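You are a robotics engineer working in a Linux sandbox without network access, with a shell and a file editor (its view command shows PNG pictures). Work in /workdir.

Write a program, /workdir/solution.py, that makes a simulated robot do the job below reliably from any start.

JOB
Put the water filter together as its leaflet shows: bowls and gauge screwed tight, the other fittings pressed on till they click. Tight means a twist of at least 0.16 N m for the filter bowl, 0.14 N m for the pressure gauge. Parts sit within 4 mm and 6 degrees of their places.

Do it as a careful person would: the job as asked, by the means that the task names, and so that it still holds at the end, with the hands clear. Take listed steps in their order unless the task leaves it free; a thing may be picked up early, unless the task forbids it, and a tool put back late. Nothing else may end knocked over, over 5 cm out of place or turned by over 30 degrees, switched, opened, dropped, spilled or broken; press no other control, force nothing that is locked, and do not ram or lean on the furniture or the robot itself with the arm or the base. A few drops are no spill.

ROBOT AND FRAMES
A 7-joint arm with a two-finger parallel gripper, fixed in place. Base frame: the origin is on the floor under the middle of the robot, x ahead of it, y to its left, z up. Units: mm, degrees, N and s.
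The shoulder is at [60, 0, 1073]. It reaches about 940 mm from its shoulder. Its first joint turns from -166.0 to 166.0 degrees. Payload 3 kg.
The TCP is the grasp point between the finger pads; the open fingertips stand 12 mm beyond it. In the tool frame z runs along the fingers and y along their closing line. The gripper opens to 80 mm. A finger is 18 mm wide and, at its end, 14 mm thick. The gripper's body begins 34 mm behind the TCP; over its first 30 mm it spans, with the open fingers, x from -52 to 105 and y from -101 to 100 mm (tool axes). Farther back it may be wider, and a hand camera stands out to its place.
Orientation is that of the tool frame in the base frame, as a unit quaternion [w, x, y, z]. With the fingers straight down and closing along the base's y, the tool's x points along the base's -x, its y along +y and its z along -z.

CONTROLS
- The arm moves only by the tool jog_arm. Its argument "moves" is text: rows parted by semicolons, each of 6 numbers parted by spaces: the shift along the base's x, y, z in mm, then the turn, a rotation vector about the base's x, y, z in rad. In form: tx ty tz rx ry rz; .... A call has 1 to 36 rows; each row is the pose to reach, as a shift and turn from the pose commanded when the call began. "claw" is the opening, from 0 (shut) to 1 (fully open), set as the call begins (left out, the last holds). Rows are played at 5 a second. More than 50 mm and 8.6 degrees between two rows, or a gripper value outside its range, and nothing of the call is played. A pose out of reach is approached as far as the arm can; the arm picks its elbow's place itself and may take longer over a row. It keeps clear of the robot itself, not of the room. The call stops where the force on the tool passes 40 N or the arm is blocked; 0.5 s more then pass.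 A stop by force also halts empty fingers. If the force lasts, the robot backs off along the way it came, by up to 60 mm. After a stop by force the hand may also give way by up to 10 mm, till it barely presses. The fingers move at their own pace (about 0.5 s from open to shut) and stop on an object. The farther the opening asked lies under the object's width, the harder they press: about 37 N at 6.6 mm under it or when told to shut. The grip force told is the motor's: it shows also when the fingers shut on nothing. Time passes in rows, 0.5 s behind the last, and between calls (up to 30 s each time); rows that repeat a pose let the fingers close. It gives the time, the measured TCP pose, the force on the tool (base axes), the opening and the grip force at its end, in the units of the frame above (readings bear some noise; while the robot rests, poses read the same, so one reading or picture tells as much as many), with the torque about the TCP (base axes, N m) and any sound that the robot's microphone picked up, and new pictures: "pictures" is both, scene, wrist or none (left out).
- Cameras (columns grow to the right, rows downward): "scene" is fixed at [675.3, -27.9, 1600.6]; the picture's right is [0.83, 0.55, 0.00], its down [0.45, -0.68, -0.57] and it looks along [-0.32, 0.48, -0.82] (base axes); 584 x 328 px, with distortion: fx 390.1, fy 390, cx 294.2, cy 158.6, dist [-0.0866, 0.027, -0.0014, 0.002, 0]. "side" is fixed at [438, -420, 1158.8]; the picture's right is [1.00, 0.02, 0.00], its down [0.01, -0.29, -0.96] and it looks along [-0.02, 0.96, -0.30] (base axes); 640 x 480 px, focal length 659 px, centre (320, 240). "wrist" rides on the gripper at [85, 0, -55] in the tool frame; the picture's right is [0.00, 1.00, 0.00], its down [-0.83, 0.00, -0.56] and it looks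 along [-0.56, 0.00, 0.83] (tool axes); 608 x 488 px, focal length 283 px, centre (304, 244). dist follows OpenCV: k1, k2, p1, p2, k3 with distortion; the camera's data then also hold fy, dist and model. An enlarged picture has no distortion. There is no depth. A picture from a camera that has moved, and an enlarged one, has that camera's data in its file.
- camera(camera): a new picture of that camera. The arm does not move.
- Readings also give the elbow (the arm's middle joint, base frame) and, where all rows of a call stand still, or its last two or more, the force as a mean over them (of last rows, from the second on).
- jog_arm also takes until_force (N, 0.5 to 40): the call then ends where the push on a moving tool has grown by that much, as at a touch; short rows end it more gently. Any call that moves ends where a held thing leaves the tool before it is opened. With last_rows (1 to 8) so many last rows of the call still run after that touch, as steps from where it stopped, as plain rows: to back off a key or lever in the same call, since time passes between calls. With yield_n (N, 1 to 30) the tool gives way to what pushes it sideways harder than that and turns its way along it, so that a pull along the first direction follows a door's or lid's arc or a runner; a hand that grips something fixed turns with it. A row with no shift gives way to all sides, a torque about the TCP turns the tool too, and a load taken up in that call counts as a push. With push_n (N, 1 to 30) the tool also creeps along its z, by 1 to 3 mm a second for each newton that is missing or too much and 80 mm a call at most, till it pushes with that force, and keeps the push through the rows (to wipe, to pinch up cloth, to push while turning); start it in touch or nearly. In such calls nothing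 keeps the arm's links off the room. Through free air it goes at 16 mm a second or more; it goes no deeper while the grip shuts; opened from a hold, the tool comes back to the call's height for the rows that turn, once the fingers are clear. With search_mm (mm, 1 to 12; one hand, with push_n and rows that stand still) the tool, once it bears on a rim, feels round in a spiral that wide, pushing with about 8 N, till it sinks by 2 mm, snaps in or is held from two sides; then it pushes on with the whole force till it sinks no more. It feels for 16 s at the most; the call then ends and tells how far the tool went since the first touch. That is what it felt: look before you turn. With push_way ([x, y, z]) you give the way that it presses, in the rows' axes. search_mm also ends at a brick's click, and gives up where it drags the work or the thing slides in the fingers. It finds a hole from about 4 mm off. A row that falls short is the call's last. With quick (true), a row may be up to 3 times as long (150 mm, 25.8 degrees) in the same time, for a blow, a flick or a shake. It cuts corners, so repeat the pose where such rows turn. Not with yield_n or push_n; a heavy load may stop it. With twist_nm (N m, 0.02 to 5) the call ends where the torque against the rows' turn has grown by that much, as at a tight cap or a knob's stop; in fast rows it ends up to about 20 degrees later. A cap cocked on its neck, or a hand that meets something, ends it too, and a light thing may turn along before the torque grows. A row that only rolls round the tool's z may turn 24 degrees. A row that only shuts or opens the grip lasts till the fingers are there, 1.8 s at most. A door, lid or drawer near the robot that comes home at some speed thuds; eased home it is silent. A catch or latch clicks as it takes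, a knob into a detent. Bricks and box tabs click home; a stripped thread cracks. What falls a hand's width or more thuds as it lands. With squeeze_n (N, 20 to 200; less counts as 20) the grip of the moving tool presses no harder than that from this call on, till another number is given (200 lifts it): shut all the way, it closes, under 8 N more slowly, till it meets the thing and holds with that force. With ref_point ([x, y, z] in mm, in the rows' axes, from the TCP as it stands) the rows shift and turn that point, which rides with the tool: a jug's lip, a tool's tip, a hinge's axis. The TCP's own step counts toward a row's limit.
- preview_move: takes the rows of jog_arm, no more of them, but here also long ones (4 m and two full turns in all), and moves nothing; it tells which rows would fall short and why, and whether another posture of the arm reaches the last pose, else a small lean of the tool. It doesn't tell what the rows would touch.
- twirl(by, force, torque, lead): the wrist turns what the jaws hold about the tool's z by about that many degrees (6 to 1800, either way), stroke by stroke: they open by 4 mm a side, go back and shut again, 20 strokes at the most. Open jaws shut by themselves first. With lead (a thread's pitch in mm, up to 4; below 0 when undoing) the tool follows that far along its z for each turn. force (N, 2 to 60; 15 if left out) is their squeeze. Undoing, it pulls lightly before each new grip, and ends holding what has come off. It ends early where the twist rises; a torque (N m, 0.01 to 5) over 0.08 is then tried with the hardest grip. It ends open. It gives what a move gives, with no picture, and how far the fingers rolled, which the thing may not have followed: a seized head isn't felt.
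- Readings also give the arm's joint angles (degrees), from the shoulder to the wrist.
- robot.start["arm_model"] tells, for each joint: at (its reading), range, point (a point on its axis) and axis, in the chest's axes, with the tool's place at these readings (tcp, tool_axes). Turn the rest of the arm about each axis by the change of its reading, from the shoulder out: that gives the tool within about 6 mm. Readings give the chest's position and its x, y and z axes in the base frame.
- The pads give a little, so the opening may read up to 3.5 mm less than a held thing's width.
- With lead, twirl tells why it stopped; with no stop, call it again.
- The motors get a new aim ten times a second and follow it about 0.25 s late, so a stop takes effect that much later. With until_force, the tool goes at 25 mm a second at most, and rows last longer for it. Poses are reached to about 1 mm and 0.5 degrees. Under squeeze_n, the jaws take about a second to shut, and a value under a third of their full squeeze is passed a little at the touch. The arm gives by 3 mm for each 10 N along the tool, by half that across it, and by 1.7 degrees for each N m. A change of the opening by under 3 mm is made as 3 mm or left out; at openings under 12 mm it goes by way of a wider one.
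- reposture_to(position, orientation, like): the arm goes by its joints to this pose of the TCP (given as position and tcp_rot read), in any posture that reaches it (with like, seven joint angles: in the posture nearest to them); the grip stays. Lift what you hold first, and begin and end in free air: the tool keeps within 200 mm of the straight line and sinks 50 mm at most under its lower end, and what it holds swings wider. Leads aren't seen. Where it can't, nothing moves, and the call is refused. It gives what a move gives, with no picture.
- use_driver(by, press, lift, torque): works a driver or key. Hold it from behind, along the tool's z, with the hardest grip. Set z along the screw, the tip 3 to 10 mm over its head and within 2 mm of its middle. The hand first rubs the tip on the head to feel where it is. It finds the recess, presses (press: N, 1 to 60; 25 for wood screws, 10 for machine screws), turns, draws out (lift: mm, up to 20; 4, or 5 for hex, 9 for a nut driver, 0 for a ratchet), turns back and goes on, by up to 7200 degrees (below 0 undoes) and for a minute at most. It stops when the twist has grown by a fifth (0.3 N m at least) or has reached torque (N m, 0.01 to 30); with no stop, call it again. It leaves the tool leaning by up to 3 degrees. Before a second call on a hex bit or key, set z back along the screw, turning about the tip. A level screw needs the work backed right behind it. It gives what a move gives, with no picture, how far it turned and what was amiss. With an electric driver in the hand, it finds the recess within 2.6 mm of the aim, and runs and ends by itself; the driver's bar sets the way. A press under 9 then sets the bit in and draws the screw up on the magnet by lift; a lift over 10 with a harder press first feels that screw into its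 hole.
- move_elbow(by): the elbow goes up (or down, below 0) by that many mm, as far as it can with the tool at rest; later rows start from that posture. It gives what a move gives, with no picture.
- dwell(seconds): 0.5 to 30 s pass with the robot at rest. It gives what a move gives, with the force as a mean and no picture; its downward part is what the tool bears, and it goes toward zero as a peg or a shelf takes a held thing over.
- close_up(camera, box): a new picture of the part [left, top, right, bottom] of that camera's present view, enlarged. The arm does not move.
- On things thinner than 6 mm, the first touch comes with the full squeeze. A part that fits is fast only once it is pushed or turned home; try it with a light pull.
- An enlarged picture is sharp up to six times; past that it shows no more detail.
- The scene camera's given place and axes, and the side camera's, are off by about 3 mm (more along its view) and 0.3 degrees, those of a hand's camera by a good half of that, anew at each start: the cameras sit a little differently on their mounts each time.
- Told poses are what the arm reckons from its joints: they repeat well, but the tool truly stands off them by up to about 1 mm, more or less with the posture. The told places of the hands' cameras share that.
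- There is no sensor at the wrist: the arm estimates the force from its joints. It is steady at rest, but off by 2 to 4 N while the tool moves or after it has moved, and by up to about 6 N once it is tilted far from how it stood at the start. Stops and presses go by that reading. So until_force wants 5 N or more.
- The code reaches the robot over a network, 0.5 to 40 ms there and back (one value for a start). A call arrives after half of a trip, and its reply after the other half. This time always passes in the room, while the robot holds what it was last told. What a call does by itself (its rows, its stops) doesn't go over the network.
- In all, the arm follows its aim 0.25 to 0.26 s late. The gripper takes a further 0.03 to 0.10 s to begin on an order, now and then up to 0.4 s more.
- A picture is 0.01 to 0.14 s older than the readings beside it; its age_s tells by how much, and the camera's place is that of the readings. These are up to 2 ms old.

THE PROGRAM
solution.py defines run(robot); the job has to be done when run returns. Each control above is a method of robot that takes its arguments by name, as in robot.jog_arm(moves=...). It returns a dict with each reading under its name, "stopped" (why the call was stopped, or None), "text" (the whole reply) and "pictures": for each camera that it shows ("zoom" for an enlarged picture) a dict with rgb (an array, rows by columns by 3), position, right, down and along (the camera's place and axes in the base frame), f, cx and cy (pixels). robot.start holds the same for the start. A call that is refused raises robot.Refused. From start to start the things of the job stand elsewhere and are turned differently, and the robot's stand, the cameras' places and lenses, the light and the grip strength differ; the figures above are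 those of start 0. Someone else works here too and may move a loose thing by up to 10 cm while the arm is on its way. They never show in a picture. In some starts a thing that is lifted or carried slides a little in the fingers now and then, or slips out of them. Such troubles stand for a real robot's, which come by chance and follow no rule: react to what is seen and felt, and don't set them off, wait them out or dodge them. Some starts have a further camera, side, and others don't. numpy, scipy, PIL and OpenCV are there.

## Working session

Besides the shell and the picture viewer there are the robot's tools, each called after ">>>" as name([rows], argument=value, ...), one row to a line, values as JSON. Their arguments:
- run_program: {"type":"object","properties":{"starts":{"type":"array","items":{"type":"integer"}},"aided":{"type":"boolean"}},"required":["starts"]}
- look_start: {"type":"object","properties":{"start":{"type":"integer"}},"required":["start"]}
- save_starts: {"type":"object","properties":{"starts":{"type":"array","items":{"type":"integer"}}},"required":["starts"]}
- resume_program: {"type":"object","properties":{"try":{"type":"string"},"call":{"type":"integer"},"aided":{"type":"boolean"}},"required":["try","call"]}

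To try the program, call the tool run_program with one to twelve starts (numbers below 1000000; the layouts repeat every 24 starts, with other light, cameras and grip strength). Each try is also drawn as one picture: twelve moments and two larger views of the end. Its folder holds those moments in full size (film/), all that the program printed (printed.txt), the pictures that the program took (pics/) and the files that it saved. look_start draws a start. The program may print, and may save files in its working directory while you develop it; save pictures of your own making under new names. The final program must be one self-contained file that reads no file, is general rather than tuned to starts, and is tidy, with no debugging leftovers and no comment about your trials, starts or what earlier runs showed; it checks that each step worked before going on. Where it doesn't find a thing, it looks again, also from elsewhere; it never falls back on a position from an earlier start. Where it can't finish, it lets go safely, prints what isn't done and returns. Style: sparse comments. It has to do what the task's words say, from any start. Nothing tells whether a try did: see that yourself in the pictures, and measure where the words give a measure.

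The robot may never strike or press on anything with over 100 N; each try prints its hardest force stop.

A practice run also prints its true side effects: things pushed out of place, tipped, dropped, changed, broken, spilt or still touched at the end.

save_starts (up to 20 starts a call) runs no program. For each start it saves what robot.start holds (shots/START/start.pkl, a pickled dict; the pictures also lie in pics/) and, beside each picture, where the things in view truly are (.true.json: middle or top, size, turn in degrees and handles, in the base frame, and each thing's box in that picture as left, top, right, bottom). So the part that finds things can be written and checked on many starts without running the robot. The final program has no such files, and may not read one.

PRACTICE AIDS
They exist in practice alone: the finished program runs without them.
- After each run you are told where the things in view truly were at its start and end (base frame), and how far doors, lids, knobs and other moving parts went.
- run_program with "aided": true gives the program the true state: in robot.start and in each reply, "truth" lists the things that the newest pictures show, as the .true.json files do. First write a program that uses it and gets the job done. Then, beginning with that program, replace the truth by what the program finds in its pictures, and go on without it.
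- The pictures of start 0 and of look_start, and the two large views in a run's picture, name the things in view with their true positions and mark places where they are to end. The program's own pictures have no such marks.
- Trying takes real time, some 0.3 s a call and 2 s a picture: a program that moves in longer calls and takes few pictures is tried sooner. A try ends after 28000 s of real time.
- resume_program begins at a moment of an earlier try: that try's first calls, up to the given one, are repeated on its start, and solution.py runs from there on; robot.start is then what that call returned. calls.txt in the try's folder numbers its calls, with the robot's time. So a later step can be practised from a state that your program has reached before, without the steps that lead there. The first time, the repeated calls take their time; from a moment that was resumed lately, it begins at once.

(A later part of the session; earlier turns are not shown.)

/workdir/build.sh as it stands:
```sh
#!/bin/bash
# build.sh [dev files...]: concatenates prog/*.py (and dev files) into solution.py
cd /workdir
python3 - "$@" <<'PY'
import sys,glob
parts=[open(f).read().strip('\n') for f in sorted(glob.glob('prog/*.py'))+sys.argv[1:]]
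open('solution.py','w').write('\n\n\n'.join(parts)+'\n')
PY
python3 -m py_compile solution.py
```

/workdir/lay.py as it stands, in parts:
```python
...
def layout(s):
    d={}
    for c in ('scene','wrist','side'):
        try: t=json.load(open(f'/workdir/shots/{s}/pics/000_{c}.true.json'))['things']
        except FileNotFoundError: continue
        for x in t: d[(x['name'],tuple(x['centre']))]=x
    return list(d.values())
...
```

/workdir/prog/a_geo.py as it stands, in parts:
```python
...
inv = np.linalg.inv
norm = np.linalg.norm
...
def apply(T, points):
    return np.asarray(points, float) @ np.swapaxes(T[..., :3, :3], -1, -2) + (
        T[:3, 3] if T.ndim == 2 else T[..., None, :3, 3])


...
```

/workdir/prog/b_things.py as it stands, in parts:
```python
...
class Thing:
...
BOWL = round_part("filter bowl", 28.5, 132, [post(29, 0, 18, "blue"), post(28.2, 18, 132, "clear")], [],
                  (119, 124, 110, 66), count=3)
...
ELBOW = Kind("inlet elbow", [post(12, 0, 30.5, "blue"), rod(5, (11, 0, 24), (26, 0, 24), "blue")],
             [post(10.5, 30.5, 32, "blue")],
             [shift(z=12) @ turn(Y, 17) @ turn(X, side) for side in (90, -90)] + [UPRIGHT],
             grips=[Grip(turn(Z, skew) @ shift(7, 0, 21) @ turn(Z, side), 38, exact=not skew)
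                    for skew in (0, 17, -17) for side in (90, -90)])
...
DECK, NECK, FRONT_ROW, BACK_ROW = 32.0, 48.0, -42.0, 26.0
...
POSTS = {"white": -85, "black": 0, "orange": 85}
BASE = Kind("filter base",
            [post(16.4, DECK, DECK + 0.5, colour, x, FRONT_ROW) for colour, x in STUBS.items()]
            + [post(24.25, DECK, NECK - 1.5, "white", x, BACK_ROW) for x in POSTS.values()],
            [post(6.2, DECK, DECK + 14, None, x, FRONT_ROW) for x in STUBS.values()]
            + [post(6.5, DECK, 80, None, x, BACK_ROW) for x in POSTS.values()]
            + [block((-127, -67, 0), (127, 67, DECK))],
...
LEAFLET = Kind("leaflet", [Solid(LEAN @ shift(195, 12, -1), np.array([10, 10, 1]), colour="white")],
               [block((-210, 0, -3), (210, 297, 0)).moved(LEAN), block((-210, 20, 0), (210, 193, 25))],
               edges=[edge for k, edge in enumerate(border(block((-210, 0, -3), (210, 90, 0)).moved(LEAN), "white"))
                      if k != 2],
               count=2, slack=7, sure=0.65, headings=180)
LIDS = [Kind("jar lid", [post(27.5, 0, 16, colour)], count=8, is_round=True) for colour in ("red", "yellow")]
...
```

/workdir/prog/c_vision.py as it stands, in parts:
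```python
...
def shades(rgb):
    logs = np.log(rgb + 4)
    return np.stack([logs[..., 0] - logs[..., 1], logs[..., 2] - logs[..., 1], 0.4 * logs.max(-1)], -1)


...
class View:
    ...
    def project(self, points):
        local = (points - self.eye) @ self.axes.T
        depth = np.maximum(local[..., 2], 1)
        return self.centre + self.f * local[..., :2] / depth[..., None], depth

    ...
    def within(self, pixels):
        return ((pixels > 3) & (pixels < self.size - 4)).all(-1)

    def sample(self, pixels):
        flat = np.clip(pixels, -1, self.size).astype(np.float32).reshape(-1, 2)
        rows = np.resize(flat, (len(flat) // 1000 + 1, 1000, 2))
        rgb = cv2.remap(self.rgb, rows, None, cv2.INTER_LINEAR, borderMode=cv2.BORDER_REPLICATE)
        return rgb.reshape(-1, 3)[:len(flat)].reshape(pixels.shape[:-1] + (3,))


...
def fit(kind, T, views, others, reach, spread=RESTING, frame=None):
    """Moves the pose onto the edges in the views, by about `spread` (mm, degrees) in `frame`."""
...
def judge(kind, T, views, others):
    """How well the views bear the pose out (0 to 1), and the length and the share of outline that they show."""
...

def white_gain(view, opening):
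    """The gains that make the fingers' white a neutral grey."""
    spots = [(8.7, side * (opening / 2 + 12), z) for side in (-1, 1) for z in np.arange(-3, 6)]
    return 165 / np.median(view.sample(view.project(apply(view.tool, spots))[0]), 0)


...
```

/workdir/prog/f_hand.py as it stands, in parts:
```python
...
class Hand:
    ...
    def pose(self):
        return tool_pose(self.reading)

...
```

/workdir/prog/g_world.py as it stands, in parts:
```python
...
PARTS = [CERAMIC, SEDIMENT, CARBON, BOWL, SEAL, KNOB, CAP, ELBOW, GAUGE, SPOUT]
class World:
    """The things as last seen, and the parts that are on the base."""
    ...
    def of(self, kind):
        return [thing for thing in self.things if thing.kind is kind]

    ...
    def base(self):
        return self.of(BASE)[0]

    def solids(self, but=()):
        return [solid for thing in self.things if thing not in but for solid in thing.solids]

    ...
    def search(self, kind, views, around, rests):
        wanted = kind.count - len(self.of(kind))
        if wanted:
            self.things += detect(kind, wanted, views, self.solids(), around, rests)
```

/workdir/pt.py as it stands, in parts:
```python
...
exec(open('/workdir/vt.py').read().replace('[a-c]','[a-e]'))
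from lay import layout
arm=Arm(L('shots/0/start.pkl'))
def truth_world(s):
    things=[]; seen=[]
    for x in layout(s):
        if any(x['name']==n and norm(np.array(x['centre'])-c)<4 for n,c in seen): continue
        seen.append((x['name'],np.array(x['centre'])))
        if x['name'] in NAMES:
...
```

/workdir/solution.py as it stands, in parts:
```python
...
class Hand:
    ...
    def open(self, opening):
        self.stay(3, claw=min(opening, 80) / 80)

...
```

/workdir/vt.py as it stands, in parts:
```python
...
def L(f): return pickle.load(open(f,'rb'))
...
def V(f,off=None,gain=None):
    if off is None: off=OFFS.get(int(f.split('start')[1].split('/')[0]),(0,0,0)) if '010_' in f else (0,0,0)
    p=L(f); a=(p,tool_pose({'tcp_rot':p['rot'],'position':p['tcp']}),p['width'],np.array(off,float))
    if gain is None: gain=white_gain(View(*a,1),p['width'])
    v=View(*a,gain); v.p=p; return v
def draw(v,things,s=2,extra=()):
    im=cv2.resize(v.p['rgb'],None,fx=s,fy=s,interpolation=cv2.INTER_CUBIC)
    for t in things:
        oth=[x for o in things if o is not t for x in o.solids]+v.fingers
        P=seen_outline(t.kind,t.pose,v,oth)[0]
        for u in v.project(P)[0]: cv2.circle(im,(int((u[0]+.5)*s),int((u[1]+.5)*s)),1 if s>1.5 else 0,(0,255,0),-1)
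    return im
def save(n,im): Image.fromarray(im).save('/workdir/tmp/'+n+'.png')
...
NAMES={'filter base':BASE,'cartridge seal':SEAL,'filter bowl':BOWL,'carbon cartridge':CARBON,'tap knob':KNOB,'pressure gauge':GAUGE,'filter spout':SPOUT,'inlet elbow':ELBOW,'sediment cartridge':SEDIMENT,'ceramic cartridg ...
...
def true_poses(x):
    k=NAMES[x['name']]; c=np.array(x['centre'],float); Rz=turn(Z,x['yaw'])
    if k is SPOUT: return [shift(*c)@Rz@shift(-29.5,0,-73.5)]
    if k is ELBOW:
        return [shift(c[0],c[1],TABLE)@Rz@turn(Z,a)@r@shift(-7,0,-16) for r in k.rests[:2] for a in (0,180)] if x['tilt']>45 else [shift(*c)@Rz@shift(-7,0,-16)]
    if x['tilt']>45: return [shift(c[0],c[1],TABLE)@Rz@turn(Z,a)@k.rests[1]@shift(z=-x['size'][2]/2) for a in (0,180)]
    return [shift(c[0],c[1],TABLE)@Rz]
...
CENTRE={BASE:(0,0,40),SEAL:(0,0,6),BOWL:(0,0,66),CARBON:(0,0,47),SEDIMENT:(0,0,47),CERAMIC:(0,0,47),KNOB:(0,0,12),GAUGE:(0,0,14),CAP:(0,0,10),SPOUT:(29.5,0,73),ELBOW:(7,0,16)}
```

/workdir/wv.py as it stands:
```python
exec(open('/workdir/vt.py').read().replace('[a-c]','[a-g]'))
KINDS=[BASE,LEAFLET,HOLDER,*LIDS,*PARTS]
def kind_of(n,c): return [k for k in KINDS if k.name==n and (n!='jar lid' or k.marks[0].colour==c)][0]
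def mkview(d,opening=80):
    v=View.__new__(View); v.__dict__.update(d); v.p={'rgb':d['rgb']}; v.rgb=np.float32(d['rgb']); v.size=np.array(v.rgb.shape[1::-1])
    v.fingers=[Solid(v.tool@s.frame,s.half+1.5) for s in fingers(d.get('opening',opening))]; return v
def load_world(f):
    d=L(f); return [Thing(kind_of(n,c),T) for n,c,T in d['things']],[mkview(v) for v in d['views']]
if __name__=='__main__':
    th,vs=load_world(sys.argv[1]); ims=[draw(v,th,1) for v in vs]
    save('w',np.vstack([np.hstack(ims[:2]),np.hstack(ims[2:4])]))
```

>>> run_program(starts=[37,38,39,40,41,42,43,44,45,46,47], aided=true)

```text
start 37: the program ran to its end; ended at 24 s after 12 calls; force stops 0; side effects: none; picture: runs/018_start37/film.png
truly, at the start (base frame, mm): filter base middle [456.0, 600.0, 770.0], turned -48.0 degrees; cartridge seal middle [417.0, 460.0, 736.0], turned -133.0 degrees; sediment cartridge middle [342.0, 546.0, 777.0], turned -51.0 degrees; cartridge seal middle [356.0, 398.0, 736.0], turned -154.0 degrees; carbon cartridge middle [266.0, 793.0, 777.0], turned -141.0 degrees; cartridge seal middle [326.0, 449.0, 736.0], turned -83.0 degrees; ceramic cartridge middle [492.0, 715.0, 777.0], turned 136.0 degrees; filter bowl middle [690.0, 458.0, 758.0], turned 109.0 degrees; filter bowl middle [604.0, 408.0, 758.0], turned -70.0 degrees; filter bowl middle [467.0, 377.0, 758.0], turned 150.0 degrees; inlet elbow middle [237.0, 705.0, 740.0], turned 32.0 degrees; pressure gauge middle [367.0, 804.0, 744.0], turned -118.0 degrees; drain cap middle [54.0, 716.0, 740.0], turned 58.0 degrees; tap knob middle [245.0, 527.0, 742.0], turned 150.0 degrees; filter spout middle [418.0, 310.0, 815.0], turned -45.0 degrees; spout holder middle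 [415.0, 313.0, 743.0], turned -45.0 degrees
truly, at the end (base frame, mm): filter base middle [456.0, 600.0, 770.0], turned -48.0 degrees; cartridge seal middle [417.0, 460.0, 736.0], turned -133.0 degrees; sediment cartridge middle [342.0, 546.0, 777.0], turned -51.0 degrees; cartridge seal middle [356.0, 398.0, 736.0], turned -154.0 degrees; carbon cartridge middle [266.0, 793.0, 777.0], turned -141.0 degrees; cartridge seal middle [326.0, 449.0, 736.0], turned -83.0 degrees; ceramic cartridge middle [492.0, 715.0, 777.0], turned 136.0 degrees; filter bowl middle [690.0, 458.0, 758.0], turned 109.0 degrees; filter bowl middle [604.0, 408.0, 758.0], turned -70.0 degrees; filter bowl middle [467.0, 377.0, 758.0], turned 150.0 degrees; inlet elbow middle [237.0, 705.0, 740.0], turned 32.0 degrees; pressure gauge middle [367.0, 804.0, 744.0], turned -118.0 degrees; drain cap middle [54.0, 716.0, 740.0], turned 58.0 degrees; tap knob middle [245.0, 527.0, 742.0], turned 150.0 degrees; filter spout middle [418.0, 310.0, 815.0], turned -45.0 degrees; spout holder middle [415.0, 313.0, 743.0], turned -45.0 degrees
True [ 0.8 -1.1 -0.7] 1 [] -12.5 23.9

start 38: the program ran to its end; ended at 22 s after 12 calls; force stops 0; side effects: none; picture: runs/018_start38/film.png
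truly, at the start (base frame, mm): filter base middle [690.0, -21.0, 770.0], turned -96.0 degrees; cartridge seal middle [518.0, -29.0, 736.0], turned -159.0 degrees; sediment cartridge middle [816.0, -51.0, 777.0], turned 177.0 degrees; cartridge seal middle [452.0, 38.0, 736.0], turned -32.0 degrees; carbon cartridge middle [814.0, 217.0, 777.0], turned -102.0 degrees; cartridge seal middle [690.0, 204.0, 736.0], turned 108.0 degrees; ceramic cartridge middle [540.0, 119.0, 777.0], turned -141.0 degrees; filter bowl middle [781.0, -267.0, 758.0], turned 22.0 degrees; filter bowl middle [819.0, -118.0, 758.0], turned 125.0 degrees; filter bowl middle [616.0, -215.0, 758.0], turned -5.0 degrees; inlet elbow middle [461.0, 146.0, 740.0], turned 33.0 degrees; pressure gauge middle [489.0, 262.0, 744.0], turned 127.0 degrees; drain cap middle [825.0, 21.0, 740.0], turned -136.0 degrees; tap knob middle [514.0, 23.0, 742.0], turned 11.0 degrees; filter spout middle [485.0, -169.0, 815.0], turned -88.0 degrees; jar lid middle [605.0, 361.0, 738.0], turned 0.0 degrees
truly, at the end (base frame, mm): filter base middle [690.0, -21.0, 770.0], turned -96.0 degrees; cartridge seal middle [518.0, -29.0, 736.0], turned -159.0 degrees; sediment cartridge middle [816.0, -51.0, 777.0], turned 177.0 degrees; cartridge seal middle [452.0, 38.0, 736.0], turned -32.0 degrees; carbon cartridge middle [814.0, 217.0, 777.0], turned -102.0 degrees; cartridge seal middle [690.0, 204.0, 736.0], turned 108.0 degrees; ceramic cartridge middle [540.0, 119.0, 777.0], turned -141.0 degrees; filter bowl middle [781.0, -267.0, 758.0], turned 22.0 degrees; filter bowl middle [819.0, -118.0, 758.0], turned 125.0 degrees; filter bowl middle [616.0, -215.0, 758.0], turned -5.0 degrees; inlet elbow middle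 [461.0, 146.0, 740.0], turned 33.0 degrees; pressure gauge middle [489.0, 262.0, 744.0], turned 127.0 degrees; drain cap middle [825.0, 21.0, 740.0], turned -136.0 degrees; tap knob middle [514.0, 23.0, 742.0], turned 11.0 degrees; filter spout middle [485.0, -169.0, 815.0], turned -88.0 degrees; spout holder middle [485.0, -165.0, 743.0], turned -88.0 degrees
True [ 1.  -0.6 -2.5] 1 ['sediment cartridge', 'filter bowl'] -27.7 22.3

start 39: the program ran to its end; ended at 23 s after 12 calls; force stops 0; side effects: none; picture: runs/018_start39/film.png
truly, at the start (base frame, mm): filter base middle [537.0, 581.0, 770.0], turned 117.0 degrees; cartridge seal middle [349.0, 802.0, 736.0], turned -69.0 degrees; sediment cartridge middle [368.0, 717.0, 777.0], turned 100.0 degrees; cartridge seal middle [265.0, 549.0, 736.0], turned 100.0 degrees; carbon cartridge middle [454.0, 792.0, 777.0], turned 67.0 degrees; cartridge seal middle [257.0, 624.0, 736.0], turned 157.0 degrees; ceramic cartridge middle [183.0, 650.0, 777.0], turned -27.0 degrees; filter bowl middle [764.0, 489.0, 758.0], turned -177.0 degrees; filter bowl middle [651.0, 397.0, 796.0], turned 64.0 degrees; filter bowl middle [596.0, 313.0, 796.0], turned 41.0 degrees; inlet elbow middle [357.0, 386.0, 740.0], turned 127.0 degrees; pressure gauge middle [411.0, 459.0, 744.0], turned 43.0 degrees; drain cap middle [350.0, 468.0, 740.0], turned 155.0 degrees; tap knob middle [533.0, 227.0, 742.0], turned -172.0 degrees; filter spout middle [454.0, 338.0, 815.0], turned -26.0 degrees; spout holder middle [451.0, 339.0, 743.0], turned -26.0 degrees
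truly, at the end (base frame, mm): filter base middle [537.0, 581.0, 770.0], turned 117.0 degrees; cartridge seal middle [349.0, 802.0, 736.0], turned -69.0 degrees; sediment cartridge middle [368.0, 717.0, 777.0], turned 100.0 degrees; cartridge seal middle [265.0, 549.0, 736.0], turned 100.0 degrees; carbon cartridge middle [454.0, 792.0, 777.0], turned 67.0 degrees; cartridge seal middle [257.0, 624.0, 736.0], turned 157.0 degrees; ceramic cartridge middle [183.0, 650.0, 777.0], turned -27.0 degrees; filter bowl middle [764.0, 489.0, 758.0], turned -177.0 degrees; filter bowl middle [651.0, 397.0, 796.0], turned 64.0 degrees; filter bowl middle [596.0, 313.0, 796.0], turned 41.0 degrees; inlet elbow middle [357.0, 386.0, 740.0], turned 127.0 degrees; pressure gauge middle [411.0, 459.0, 744.0], turned 43.0 degrees; drain cap middle [350.0, 468.0, 740.0], turned 155.0 degrees; tap knob middle [533.0, 227.0, 742.0], turned -172.0 degrees; filter spout middle [454.0, 338.0, 815.0], turned -26.0 degrees; spout holder middle [451.0, 339.0, 743.0], turned -26.0 degrees
True [1.3 1.5 0.4] 2 [] -1.3 23.3

start 40: the program ran to its end; ended at 24 s after 12 calls; force stops 0; side effects: none; picture: runs/018_start40/film.png
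truly, at the start (base frame, mm): filter base middle [424.0, 573.0, 770.0], turned -45.0 degrees; cartridge seal middle [337.0, 818.0, 736.0], turned -101.0 degrees; sediment cartridge middle [176.0, 685.0, 777.0], turned -98.0 degrees; cartridge seal middle [227.0, 429.0, 736.0], turned -46.0 degrees; carbon cartridge middle [296.0, 695.0, 777.0], turned -61.0 degrees; cartridge seal middle [520.0, 663.0, 736.0], turned 39.0 degrees; ceramic cartridge middle [153.0, 508.0, 777.0], turned -87.0 degrees; filter bowl middle [451.0, 385.0, 758.0], turned -48.0 degrees; filter bowl middle [315.0, 488.0, 758.0], turned -53.0 degrees; filter bowl middle [638.0, 526.0, 758.0], turned 99.0 degrees; inlet elbow middle [157.0, 595.0, 740.0], turned 25.0 degrees; pressure gauge middle [115.0, 642.0, 744.0], turned 170.0 degrees; drain cap middle [354.0, 383.0, 740.0], turned 139.0 degrees; tap knob middle [287.0, 345.0, 742.0], turned -32.0 degrees; filter spout middle [412.0, 275.0, 815.0], turned -51.0 degrees; spout holder middle [410.0, 278.0, 743.0], turned -51.0 degrees
truly, at the end (base frame, mm): filter base middle [424.0, 573.0, 770.0], turned -45.0 degrees; cartridge seal middle [337.0, 818.0, 736.0], turned -101.0 degrees; sediment cartridge middle [176.0, 685.0, 777.0], turned -98.0 degrees; cartridge seal middle [227.0, 429.0, 736.0], turned -46.0 degrees; carbon cartridge middle [296.0, 695.0, 777.0], turned -61.0 degrees; cartridge seal middle [520.0, 663.0, 736.0], turned 39.0 degrees; ceramic cartridge middle [153.0, 508.0, 777.0], turned -87.0 degrees; filter bowl middle [451.0, 385.0, 758.0], turned -48.0 degrees; filter bowl middle [315.0, 488.0, 758.0], turned -53.0 degrees; filter bowl middle [638.0, 526.0, 758.0], turned 99.0 degrees; inlet elbow middle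 [157.0, 595.0, 740.0], turned 25.0 degrees; pressure gauge middle [115.0, 642.0, 744.0], turned 170.0 degrees; drain cap middle [354.0, 383.0, 740.0], turned 139.0 degrees; tap knob middle [287.0, 345.0, 742.0], turned -32.0 degrees; filter spout middle [412.0, 275.0, 815.0], turned -51.0 degrees; spout holder middle [410.0, 278.0, 743.0], turned -51.0 degrees
True [ 3.1  1.3 -1.1] 1 [] -8.7 24.1

start 41: the program ran to its end; ended at 24 s after 12 calls; force stops 0; side effects: none; picture: runs/018_start41/film.png
truly, at the start (base frame, mm): filter base middle [460.0, 467.0, 770.0], turned -45.0 degrees; cartridge seal middle [521.0, 608.0, 736.0], turned -120.0 degrees; sediment cartridge middle [347.0, 354.0, 777.0], turned 174.0 degrees; cartridge seal middle [622.0, 503.0, 736.0], turned 32.0 degrees; carbon cartridge middle [253.0, 572.0, 777.0], turned 149.0 degrees; cartridge seal middle [368.0, 601.0, 736.0], turned 138.0 degrees; ceramic cartridge middle [310.0, 623.0, 777.0], turned 61.0 degrees; filter bowl middle [719.0, 396.0, 758.0], turned 123.0 degrees; filter bowl middle [600.0, 357.0, 758.0], turned 44.0 degrees; filter bowl middle [555.0, 220.0, 758.0], turned -71.0 degrees; inlet elbow middle [418.0, 708.0, 740.0], turned 101.0 degrees; pressure gauge middle [270.0, 481.0, 744.0], turned 76.0 degrees; drain cap middle [422.0, 335.0, 740.0], turned -178.0 degrees; tap knob middle [323.0, 423.0, 742.0], turned -22.0 degrees; filter spout middle [426.0, 210.0, 815.0], turned -33.0 degrees; spout holder middle [423.0, 212.0, 743.0], turned -33.0 degrees
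truly, at the end (base frame, mm): filter base middle [460.0, 467.0, 770.0], turned -45.0 degrees; cartridge seal middle [521.0, 608.0, 736.0], turned -120.0 degrees; sediment cartridge middle [347.0, 354.0, 777.0], turned 174.0 degrees; cartridge seal middle [622.0, 503.0, 736.0], turned 32.0 degrees; carbon cartridge middle [253.0, 572.0, 777.0], turned 149.0 degrees; cartridge seal middle [368.0, 601.0, 736.0], turned 138.0 degrees; ceramic cartridge middle [310.0, 623.0, 777.0], turned 61.0 degrees; filter bowl middle [719.0, 396.0, 758.0], turned 123.0 degrees; filter bowl middle [600.0, 357.0, 758.0], turned 44.0 degrees; filter bowl middle [555.0, 220.0, 758.0], turned -71.0 degrees; inlet elbow middle [418.0, 708.0, 740.0], turned 101.0 degrees; pressure gauge middle [270.0, 481.0, 744.0], turned 76.0 degrees; drain cap middle [422.0, 335.0, 740.0], turned -178.0 degrees; tap knob middle [323.0, 423.0, 742.0], turned -22.0 degrees; filter spout middle [426.0, 210.0, 815.0], turned -33.0 degrees; spout holder middle [423.0, 212.0, 743.0], turned -33.0 degrees
True [ 1.  -0.9  0.5] 1 [] 2.6 24.3

start 42: the program ran to its end; ended at 24 s after 12 calls; force stops 0; side effects: none; picture: runs/018_start42/film.png
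truly, at the start (base frame, mm): filter base middle [495.0, 502.0, 770.0], turned -45.0 degrees; cartridge seal middle [557.0, 609.0, 736.0], turned -170.0 degrees; sediment cartridge middle [319.0, 459.0, 777.0], turned -3.0 degrees; cartridge seal middle [366.0, 685.0, 736.0], turned 32.0 degrees; carbon cartridge middle [669.0, 504.0, 777.0], turned 167.0 degrees; cartridge seal middle [301.0, 653.0, 736.0], turned 93.0 degrees; ceramic cartridge middle [258.0, 499.0, 777.0], turned -56.0 degrees; filter bowl middle [743.0, 415.0, 758.0], turned -12.0 degrees; filter bowl middle [651.0, 357.0, 758.0], turned -45.0 degrees; filter bowl middle [579.0, 283.0, 758.0], turned -40.0 degrees; inlet elbow middle [220.0, 557.0, 740.0], turned 54.0 degrees; pressure gauge middle [373.0, 411.0, 744.0], turned 38.0 degrees; drain cap middle [273.0, 698.0, 740.0], turned 25.0 degrees; tap knob middle [243.0, 425.0, 742.0], turned 140.0 degrees; filter spout middle [487.0, 234.0, 815.0], turned -27.0 degrees; jar lid middle [173.0, 683.0, 738.0], turned 45.0 degrees
truly, at the end (base frame, mm): filter base middle [495.0, 502.0, 770.0], turned -45.0 degrees; cartridge seal middle [557.0, 609.0, 736.0], turned -170.0 degrees; sediment cartridge middle [319.0, 459.0, 777.0], turned -3.0 degrees; cartridge seal middle [366.0, 685.0, 736.0], turned 32.0 degrees; carbon cartridge middle [669.0, 504.0, 777.0], turned 167.0 degrees; cartridge seal middle [301.0, 653.0, 736.0], turned 93.0 degrees; ceramic cartridge middle [258.0, 499.0, 777.0], turned -56.0 degrees; filter bowl middle [743.0, 415.0, 758.0], turned -12.0 degrees; filter bowl middle [651.0, 357.0, 758.0], turned -45.0 degrees; filter bowl middle [579.0, 283.0, 758.0], turned -40.0 degrees; inlet elbow middle [220.0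, 557.0, 740.0], turned 54.0 degrees; pressure gauge middle [373.0, 411.0, 744.0], turned 38.0 degrees; drain cap middle [273.0, 698.0, 740.0], turned 25.0 degrees; tap knob middle [243.0, 425.0, 742.0], turned 140.0 degrees; filter spout middle [487.0, 234.0, 815.0], turned -27.0 degrees; spout holder middle [484.0, 236.0, 743.0], turned -27.0 degrees
True [1.  1.9 1. ] 2 [] -4.4 23.9

start 43: the program ran to its end; ended at 24 s after 12 calls; force stops 0; side effects: none; picture: runs/018_start43/film.png
truly, at the start (base frame, mm): filter base middle [389.0, 608.0, 770.0], turned -45.0 degrees; cartridge seal middle [140.0, 706.0, 736.0], turned 44.0 degrees; sediment cartridge middle [397.0, 791.0, 777.0], turned 20.0 degrees; cartridge seal middle [166.0, 758.0, 736.0], turned 76.0 degrees; carbon cartridge middle [240.0, 769.0, 777.0], turned -61.0 degrees; cartridge seal middle [167.0, 648.0, 736.0], turned 159.0 degrees; ceramic cartridge middle [52.0, 669.0, 777.0], turned -58.0 degrees; filter bowl middle [594.0, 520.0, 758.0], turned -37.0 degrees; filter bowl middle [510.0, 670.0, 758.0], turned 104.0 degrees; filter bowl middle [478.0, 399.0, 796.0], turned 23.0 degrees; inlet elbow middle [325.0, 467.0, 740.0], turned 163.0 degrees; pressure gauge middle [285.0, 515.0, 744.0], turned 49.0 degrees; drain cap middle [223.0, 447.0, 740.0], turned 179.0 degrees; tap knob middle [251.0, 562.0, 742.0], turned 117.0 degrees; filter spout middle [388.0, 311.0, 815.0], turned -36.0 degrees; spout holder middle [385.0, 313.0, 743.0], turned -36.0 degrees
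truly, at the end (base frame, mm): filter base middle [389.0, 608.0, 770.0], turned -45.0 degrees; cartridge seal middle [140.0, 706.0, 736.0], turned 44.0 degrees; sediment cartridge middle [397.0, 791.0, 777.0], turned 20.0 degrees; cartridge seal middle [166.0, 758.0, 736.0], turned 76.0 degrees; carbon cartridge middle [240.0, 769.0, 777.0], turned -61.0 degrees; cartridge seal middle [167.0, 648.0, 736.0], turned 159.0 degrees; ceramic cartridge middle [52.0, 669.0, 777.0], turned -58.0 degrees; filter bowl middle [594.0, 520.0, 758.0], turned -37.0 degrees; filter bowl middle [510.0, 670.0, 758.0], turned 104.0 degrees; filter bowl middle [478.0, 399.0, 796.0], turned 23.0 degrees; inlet elbow middle [325.0, 467.0, 740.0], turned 163.0 degrees; pressure gauge middle [285.0, 515.0, 744.0], turned 49.0 degrees; drain cap middle [223.0, 447.0, 740.0], turned 179.0 degrees; tap knob middle [251.0, 562.0, 742.0], turned 117.0 degrees; filter spout middle [388.0, 311.0, 815.0], turned -36.0 degrees; spout holder middle [385.0, 313.0, 743.0], turned -36.0 degrees
True [0.2 0.8 0.1] 0 [] -46.0 24.4

start 44: the program ran to its end; ended at 23 s after 12 calls; force stops 0; side effects: none; picture: runs/018_start44/film.png
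truly, at the start (base frame, mm): filter base middle [460.0, 608.0, 770.0], turned -45.0 degrees; cartridge seal middle [200.0, 522.0, 736.0], turned -62.0 degrees; sediment cartridge middle [148.0, 648.0, 777.0], turned 31.0 degrees; cartridge seal middle [362.0, 748.0, 736.0], turned 95.0 degrees; carbon cartridge middle [335.0, 821.0, 777.0], turned 111.0 degrees; cartridge seal middle [199.0, 703.0, 736.0], turned 107.0 degrees; ceramic cartridge middle [283.0, 707.0, 777.0], turned -47.0 degrees; filter bowl middle [604.0, 663.0, 758.0], turned -69.0 degrees; filter bowl middle [638.0, 465.0, 758.0], turned 125.0 degrees; filter bowl middle [516.0, 383.0, 758.0], turned -46.0 degrees; inlet elbow middle [425.0, 803.0, 740.0], turned -20.0 degrees; pressure gauge middle [284.0, 516.0, 744.0], turned -30.0 degrees; drain cap middle [344.0, 548.0, 740.0], turned -136.0 degrees; tap knob middle [367.0, 471.0, 742.0], turned 100.0 degrees; filter spout middle [427.0, 342.0, 815.0], turned -59.0 degrees; spout holder middle [425.0, 345.0, 743.0], turned -59.0 degrees
truly, at the end (base frame, mm): filter base middle [460.0, 608.0, 770.0], turned -45.0 degrees; cartridge seal middle [200.0, 522.0, 736.0], turned -62.0 degrees; sediment cartridge middle [148.0, 648.0, 777.0], turned 31.0 degrees; cartridge seal middle [362.0, 748.0, 736.0], turned 95.0 degrees; carbon cartridge middle [335.0, 821.0, 777.0], turned 111.0 degrees; cartridge seal middle [199.0, 703.0, 736.0], turned 107.0 degrees; ceramic cartridge middle [283.0, 707.0, 777.0], turned -47.0 degrees; filter bowl middle [604.0, 663.0, 758.0], turned -69.0 degrees; filter bowl middle [638.0, 465.0, 758.0], turned 125.0 degrees; filter bowl middle [516.0, 383.0, 758.0], turned -46.0 degrees; inlet elbow middle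 [425.0, 803.0, 740.0], turned -20.0 degrees; pressure gauge middle [284.0, 516.0, 744.0], turned -30.0 degrees; drain cap middle [344.0, 548.0, 740.0], turned -136.0 degrees; tap knob middle [367.0, 471.0, 742.0], turned 100.0 degrees; filter spout middle [427.0, 342.0, 815.0], turned -59.0 degrees; spout holder middle [425.0, 345.0, 743.0], turned -59.0 degrees
True [-0.7 -0.6  0.7] 1 [] -26.4 23.1

start 45: the program ran to its end; ended at 24 s after 12 calls; force stops 0; side effects: none; picture: runs/018_start45/film.png
truly, at the start (base frame, mm): filter base middle [415.0, 501.0, 770.0], turned -41.0 degrees; cartridge seal middle [172.0, 489.0, 736.0], turned -78.0 degrees; sediment cartridge middle [521.0, 583.0, 777.0], turned -97.0 degrees; cartridge seal middle [88.0, 475.0, 736.0], turned 96.0 degrees; carbon cartridge middle [266.0, 459.0, 777.0], turned -126.0 degrees; cartridge seal middle [238.0, 563.0, 736.0], turned 65.0 degrees; ceramic cartridge middle [245.0, 334.0, 777.0], turned 36.0 degrees; filter bowl middle [429.0, 661.0, 758.0], turned 133.0 degrees; filter bowl middle [649.0, 420.0, 758.0], turned 153.0 degrees; filter bowl middle [518.0, 273.0, 758.0], turned 117.0 degrees; inlet elbow middle [249.0, 700.0, 740.0], turned -109.0 degrees; pressure gauge middle [29.0, 572.0, 744.0], turned -85.0 degrees; drain cap middle [307.0, 325.0, 740.0], turned -134.0 degrees; tap knob middle [467.0, 147.0, 742.0], turned -154.0 degrees; filter spout middle [407.0, 221.0, 815.0], turned -42.0 degrees; spout holder middle [405.0, 224.0, 743.0], turned -42.0 degrees
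truly, at the end (base frame, mm): filter base middle [415.0, 501.0, 770.0], turned -41.0 degrees; cartridge seal middle [172.0, 489.0, 736.0], turned -78.0 degrees; sediment cartridge middle [521.0, 583.0, 777.0], turned -97.0 degrees; cartridge seal middle [88.0, 475.0, 736.0], turned 96.0 degrees; carbon cartridge middle [266.0, 459.0, 777.0], turned -126.0 degrees; cartridge seal middle [238.0, 563.0, 736.0], turned 65.0 degrees; ceramic cartridge middle [245.0, 334.0, 777.0], turned 36.0 degrees; filter bowl middle [429.0, 661.0, 758.0], turned 133.0 degrees; filter bowl middle [649.0, 420.0, 758.0], turned 153.0 degrees; filter bowl middle [518.0, 273.0, 758.0], turned 117.0 degrees; inlet elbow middle [249.0, 700.0, 740.0], turned -109.0 degrees; pressure gauge middle [29.0, 572.0, 744.0], turned -85.0 degrees; drain cap middle [307.0, 325.0, 740.0], turned -134.0 degrees; tap knob middle [467.0, 147.0, 742.0], turned -154.0 degrees; filter spout middle [407.0, 221.0, 815.0], turned -42.0 degrees; spout holder middle [405.0, 224.0, 743.0], turned -42.0 degrees
True [-1.3 -0.6  1.1] 1 [] -17.3 24.0

start 46: the program ran to its end; ended at 24 s after 12 calls; force stops 0; side effects: none; picture: runs/018_start46/film.png
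truly, at the start (base frame, mm): filter base middle [489.0, 558.0, 770.0], turned -40.0 degrees; cartridge seal middle [228.0, 586.0, 736.0], turned -64.0 degrees; sediment cartridge middle [104.0, 656.0, 777.0], turned -98.0 degrees; cartridge seal middle [437.0, 420.0, 736.0], turned -22.0 degrees; carbon cartridge middle [417.0, 783.0, 777.0], turned 120.0 degrees; cartridge seal middle [298.0, 555.0, 736.0], turned -73.0 degrees; ceramic cartridge middle [519.0, 718.0, 777.0], turned 21.0 degrees; filter bowl middle [704.0, 459.0, 758.0], turned -1.0 degrees; filter bowl middle [617.0, 637.0, 758.0], turned 116.0 degrees; filter bowl middle [583.0, 330.0, 758.0], turned 144.0 degrees; inlet elbow middle [306.0, 636.0, 740.0], turned 81.0 degrees; pressure gauge middle [273.0, 753.0, 744.0], turned 130.0 degrees; drain cap middle [433.0, 349.0, 740.0], turned -99.0 degrees; tap knob middle [358.0, 460.0, 742.0], turned -40.0 degrees; filter spout middle [503.0, 270.0, 815.0], turned -35.0 degrees; spout holder middle [500.0, 272.0, 743.0], turned -35.0 degrees
truly, at the end (base frame, mm): filter base middle [489.0, 558.0, 770.0], turned -40.0 degrees; cartridge seal middle [228.0, 586.0, 736.0], turned -64.0 degrees; sediment cartridge middle [104.0, 656.0, 777.0], turned -98.0 degrees; cartridge seal middle [437.0, 420.0, 736.0], turned -22.0 degrees; carbon cartridge middle [417.0, 783.0, 777.0], turned 120.0 degrees; cartridge seal middle [298.0, 555.0, 736.0], turned -73.0 degrees; ceramic cartridge middle [519.0, 718.0, 777.0], turned 21.0 degrees; filter bowl middle [704.0, 459.0, 758.0], turned -1.0 degrees; filter bowl middle [617.0, 637.0, 758.0], turned 116.0 degrees; filter bowl middle [583.0, 330.0, 758.0], turned 144.0 degrees; inlet elbow middle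 [306.0, 636.0, 740.0], turned 81.0 degrees; pressure gauge middle [273.0, 753.0, 744.0], turned 130.0 degrees; drain cap middle [433.0, 349.0, 740.0], turned -99.0 degrees; tap knob middle [358.0, 460.0, 742.0], turned -40.0 degrees; filter spout middle [503.0, 270.0, 815.0], turned -35.0 degrees; spout holder middle [500.0, 272.0, 743.0], turned -35.0 degrees
True [ 0.4 -0.3  2.4] 1 [] 3.7 24.4

start 47: the program ran to its end; ended at 24 s after 12 calls; force stops 0; side effects: none; picture: runs/018_start47/film.png
truly, at the start (base frame, mm): filter base middle [443.0, 651.0, 770.0], turned -68.0 degrees; cartridge seal middle [290.0, 481.0, 736.0], turned -48.0 degrees; sediment cartridge middle [127.0, 734.0, 777.0], turned -53.0 degrees; cartridge seal middle [212.0, 752.0, 736.0], turned 41.0 degrees; carbon cartridge middle [317.0, 827.0, 777.0], turned -157.0 degrees; cartridge seal middle [227.0, 535.0, 736.0], turned 124.0 degrees; ceramic cartridge middle [76.0, 694.0, 777.0], turned -168.0 degrees; filter bowl middle [660.0, 524.0, 758.0], turned 68.0 degrees; filter bowl middle [416.0, 443.0, 758.0], turned -4.0 degrees; filter bowl middle [566.0, 428.0, 758.0], turned 112.0 degrees; inlet elbow middle [160.0, 678.0, 740.0], turned 4.0 degrees; pressure gauge middle [300.0, 566.0, 744.0], turned -99.0 degrees; drain cap middle [117.0, 559.0, 740.0], turned -30.0 degrees; tap knob middle [162.0, 526.0, 742.0], turned 27.0 degrees; filter spout middle [396.0, 297.0, 815.0], turned -43.0 degrees; spout holder middle [393.0, 299.0, 743.0], turned -43.0 degrees
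truly, at the end (base frame, mm): filter base middle [443.0, 651.0, 770.0], turned -68.0 degrees; cartridge seal middle [290.0, 481.0, 736.0], turned -48.0 degrees; sediment cartridge middle [127.0, 734.0, 777.0], turned -53.0 degrees; cartridge seal middle [212.0, 752.0, 736.0], turned 41.0 degrees; carbon cartridge middle [317.0, 827.0, 777.0], turned -157.0 degrees; cartridge seal middle [227.0, 535.0, 736.0], turned 124.0 degrees; ceramic cartridge middle [76.0, 694.0, 777.0], turned -168.0 degrees; filter bowl middle [660.0, 524.0, 758.0], turned 68.0 degrees; filter bowl middle [416.0, 443.0, 758.0], turned -4.0 degrees; filter bowl middle [566.0, 428.0, 758.0], turned 112.0 degrees; inlet elbow middle [160.0, 678.0, 740.0], turned 4.0 degrees; pressure gauge middle [300.0, 566.0, 744.0], turned -99.0 degrees; drain cap middle [117.0, 559.0, 740.0], turned -30.0 degrees; tap knob middle [162.0, 526.0, 742.0], turned 27.0 degrees; filter spout middle [396.0, 297.0, 815.0], turned -43.0 degrees; spout holder middle [393.0, 299.0, 743.0], turned -43.0 degrees
True [-0.3 -0.9 -0.5] 1 [] 2.1 23.8
```

```bash
cd /workdir; export OMP_NUM_THREADS=1; ls prog dev
python3 - <<'EOF'
exec(open('/workdir/wv.py').read().split("if __name__")[0])
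ims=[]
for s,ks in ((38,(0,2)),(43,(0,1))):
    th,vs=load_world(f'runs/018_start{s}/world.pkl'); ims.append(np.hstack([draw(vs[k],th,1)[:400] for k in ks]))
save('w',np.vstack(ims))
EOF
```

```text
dev:
survey.py

prog:
a_geo.py
b_things.py
c_vision.py
d_arm.py
e_plan.py
f_hand.py
g_world.py
```

View /workdir/tmp/w.png

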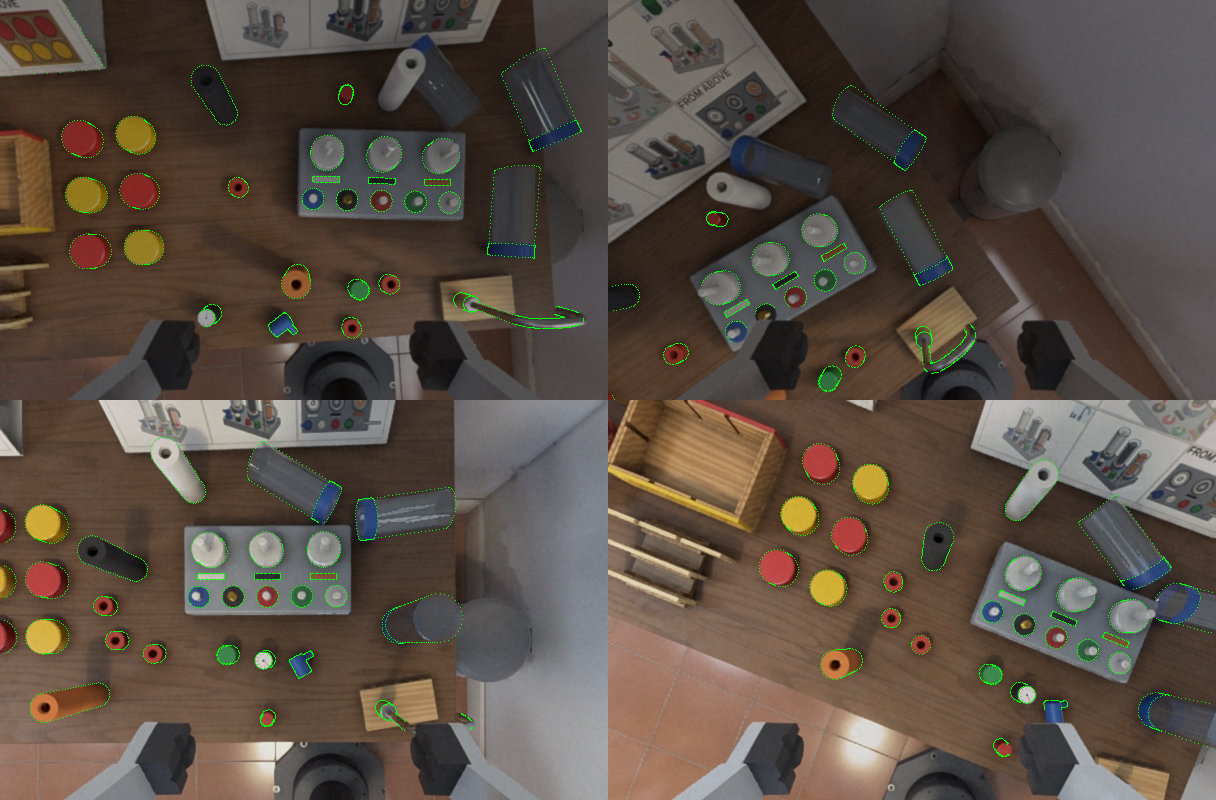

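```bash
cd /workdir; export OMP_NUM_THREADS=1; cat >> wv.py <<'EOF'
EOF
python3 - <<'EOF'
s=open('/workdir/wv.py').read()
s=s.replace("if __name__",'''from lay import layout
def survey_views(s):
    if s<36: return [V(f'runs/010_start{s}/s{k}.pkl') for k in range(3)]
    return load_world(glob.glob(f'runs/01[78]_start{s}/world.pkl')[0])[1]
def true_base(s):
    x=[x for x in layout(s%24) if x['name']=='filter base'][0]; return true_poses(x)[0]
if __name__''')
open('/workdir/wv.py','w').write(s)
EOF
cat > t6.py <<'EOF'
exec(open('/workdir/wv.py').read().split("if __name__")[0])
for s in range(24,48):
    vs=survey_views(s); B=true_base(s); o=[]
    for v in vs:
        P=apply(B,[(x+15*np.cos(a),26+15*np.sin(a),48) for x in (-85,0,85) for a in np.arange(12)*.5236]); u=v.project(P)[0]; u=u[v.within(u)]
        n=np.percentile(v.sample(u),60,axis=0); o.append(n)
    o=np.array(o); n=np.median(o,0)
    print(s,n.round(),shades(n)[:2],o[:,1].round(),end=' | ' if s%2==0 else '\n')
EOF
python3 t6.py
```

```text
24 [239. 239. 233.] [-0.   -0.02] [223. 244. 239.] | 25 [190. 184. 170.] [ 0.03 -0.07] [156. 184. 202.]
26 [220. 215. 201.] [ 0.02 -0.07] [202. 215. 243.] | 27 [197. 198. 188.] [-0.01 -0.06] [176. 198. 208.]
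28 [190. 186. 177.] [ 0.02 -0.05] [151. 186. 195.] | 29 [166. 168. 161.] [-0.01 -0.04] [153. 168. 191.]
30 [184. 183. 174.] [ 0.   -0.05] [172. 183. 187.] | 31 [179. 176. 169.] [ 0.02 -0.04] [161. 176. 180.]
32 [162. 157. 154.] [ 0.03 -0.02] [157. 157. 179.] | 33 [187. 182. 170.] [ 0.03 -0.07] [145. 182. 188.]
34 [179. 175. 163.] [ 0.03 -0.07] [162. 175. 182.] | 35 [171. 172. 166.] [-0.   -0.03] [160. 172. 191.]
36 [227. 218. 191.] [ 0.04 -0.13] [217. 220. 234. 212.] | 37 [234. 235. 209.] [-0.   -0.11] [227. 243. 255. 213.]
38 [113. 111. 108.] [ 0.01 -0.03] [107. 119. 116. 107.] | 39 [162. 164. 158.] [-0.01 -0.04] [159. 167. 182. 161.]
40 [255. 255. 255.] [0. 0.] [255. 255. 255. 255.] | 41 [217. 218. 209.] [-0.   -0.04] [219. 217. 243. 203.]
42 [255. 255. 252.] [ 0.   -0.01] [255. 255. 255. 255.] | 43 [174. 171. 162.] [ 0.02 -0.05] [164. 151. 178. 185.]
44 [153. 152. 145.] [ 0.01 -0.05] [153. 144. 150. 165.] | 45 [184. 184. 175.] [ 0.01 -0.05] [183. 233. 181. 184.]
46 [227. 230. 204.] [-0.01 -0.11] [232. 222. 229. 231.] | 47 [175. 179. 171.] [-0.02 -0.04] [181. 176. 173. 181.]
```

```bash
cd /workdir; export OMP_NUM_THREADS=1
python3 - <<'EOF'
p='prog/c_vision.py'; s=open(p).read()
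s=s.replace('''def white_gain(view, opening):''','''def neck_gain(views, base):
    """The gains that give the base's white necks their usual shade."""
    spots = apply(base.pose, [(x + 15 * np.cos(a), BACK_ROW + 15 * np.sin(a), NECK)
                              for x in POSTS.values() for a in np.arange(12) * np.pi / 6])
    pixels = [view.project(spots)[0] for view in views]
    whites = np.concatenate([view.sample(p)[view.within(p)] for view, p in zip(views, pixels)])
    return np.array([190, 188, 180]) / np.percentile(whites, 60, axis=0)


def white_gain(view, opening):''')
open(p,'w').write(s)
EOF
cat > t7.py <<'EOF'
exec(open('/workdir/wv.py').read().split("if __name__")[0])
import os; os.makedirs('tmp/worlds',exist_ok=True)
for s in map(int,sys.argv[1:]):
    vs=survey_views(s); ts=layout(s%24); w=World(); t0=time.time(); out=[]
    w.search(BASE,vs[:1] if s>35 else vs,(np.zeros(2),1100),None); w.base.pose=fit(BASE,w.base.pose,vs,[],5)
    g=neck_gain(vs,w.base)
    for v in vs: v.rgb*=np.float32(g)
    c=w.base.pose[:2,3]
    for k in [BASE,LEAFLET,*LIDS,*PARTS]:
        w.search(k,vs,(c,900 if k is LEAFLET else 520),k.rests[:2 if k in (BOWL,ELBOW) else 1]); f=w.of(k)
        sc=[judge(k,t.pose,vs,w.solids([t]))[0] for t in f]
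        if k in CENTRE:
            tt=[x['centre'] for x in ts if NAMES.get(x['name']) is k]
            e=[min([norm(apply(t.pose,CENTRE[k])-c) for c in tt]+[99]) for t in f]
            if min(sc+[1])<0.6 or max(e+[0])>4 or len(f)<k.count: out.append(k.name[:3]+k.name[-2:]+' '+','.join(f'{a:.2f}'[1:]+(f'!{x:.0f}' if x>4 else '') for a,x in zip(sc,e))+('MISS' if len(f)<k.count else ''))
        elif k is LEAFLET: out.append('L'+str([(round(float(a),2),*(inv(w.base.pose)@t.pose)[:2,3].round().astype(int).tolist()) for a,t in zip(sc,f)]))
        elif len(f)!=3: out.append(f'lids{len(f)}')
    pickle.dump([(t.kind.name,t.kind.marks[0].colour,t.pose) for t in w.things],open(f'tmp/worlds/{s%24}.pkl','wb'))
    print(s,f'{time.time()-t0:.0f}s',' '.join(out),flush=True)
EOF
(python3 t7.py $(seq 24 35) > tmp/p1.txt 2>&1 &  python3 t7.py $(seq 36 47) > tmp/p2.txt 2>&1; wait); cat tmp/p1.txt tmp/p2.txt
```

```text
24 21s L[(0.98, 4, 196), (0.89, -610, 193)]
25 21s L[(0.88, 11, 227)]
26 25s L[(0.99, 3, -144), (0.69, 322, 408)] prege .54
27 26s L[(0.92, 13, 207)] filwl .90,.76,.46
28 26s L[(0.77, -94, -508)] filwl .85,.69,.55
29 25s L[(0.97, 4, 206), (0.87, -609, 192)] prege .55
30 27s L[(0.96, -14, 180), (0.94, -609, 193)]
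31 27s L[(0.96, 36, 178), (0.98, -610, 194)]
32 26s L[(0.98, -55, 208), (0.98, -609, 193)]
33 25s L[(0.99, 19, 221)]
34 26s L[(0.99, 212, 9), (0.97, 232, 619)]
35 25s L[(0.97, -89, 204)] cerge .85!5 prege .60
36 26s L[(0.78, -72, 235)] cerge .59
37 26s L[(0.91, -11, 152)]
38 31s L[(0.9, -47, 203), (0.9, -653, 142)] filwl .92,.80,.65!5 prege .56
39 31s L[(0.95, 137, -129), (0.98, 650, 44)] filwl .80,.64,.55
40 31s L[(0.99, 0, 197)]
41 31s L[(0.97, 61, 202), (0.98, -609, 192)]
42 30s L[(0.9, 19, 205), (0.91, -609, 192)] carge .51 filwl .60,.60,.50!4
43 30s L[] carge .74!4 filwl .81!4,.77,.58
44 30s L[(0.89, 11, 199)] filwl .88,.65,.67!5
45 28s L[(0.92, -25, 194)] prege .57
46 29s L[(0.7, 14, 210), (0.8, -589, 257)]
47 28s L[(0.99, -163, 77)]
```

```bash
cd /workdir; export OMP_NUM_THREADS=1; cat > t8.py <<'EOF'
exec(open('/workdir/wv.py').read().split("if __name__")[0])
ims=[]
for s,k in ((28,0),(28,1),(43,0),(43,2),(46,0),(46,2),(36,0),(36,2)):
    vs=survey_views(s); th=[Thing(kind_of(n,c),T) for n,c,T in L(f'tmp/worlds/{s%24}.pkl')]
    im=draw(vs[k],[t for t in th if t.kind is LEAFLET],1)[:230]; cv2.putText(im,str(s),(5,220),0,.8,(255,0,0),2); ims.append(im)
save('w',np.vstack([np.hstack(ims[i:i+2]) for i in range(0,8,2)]))
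EOF
python3 t8.py
```

```text
(no output)
```

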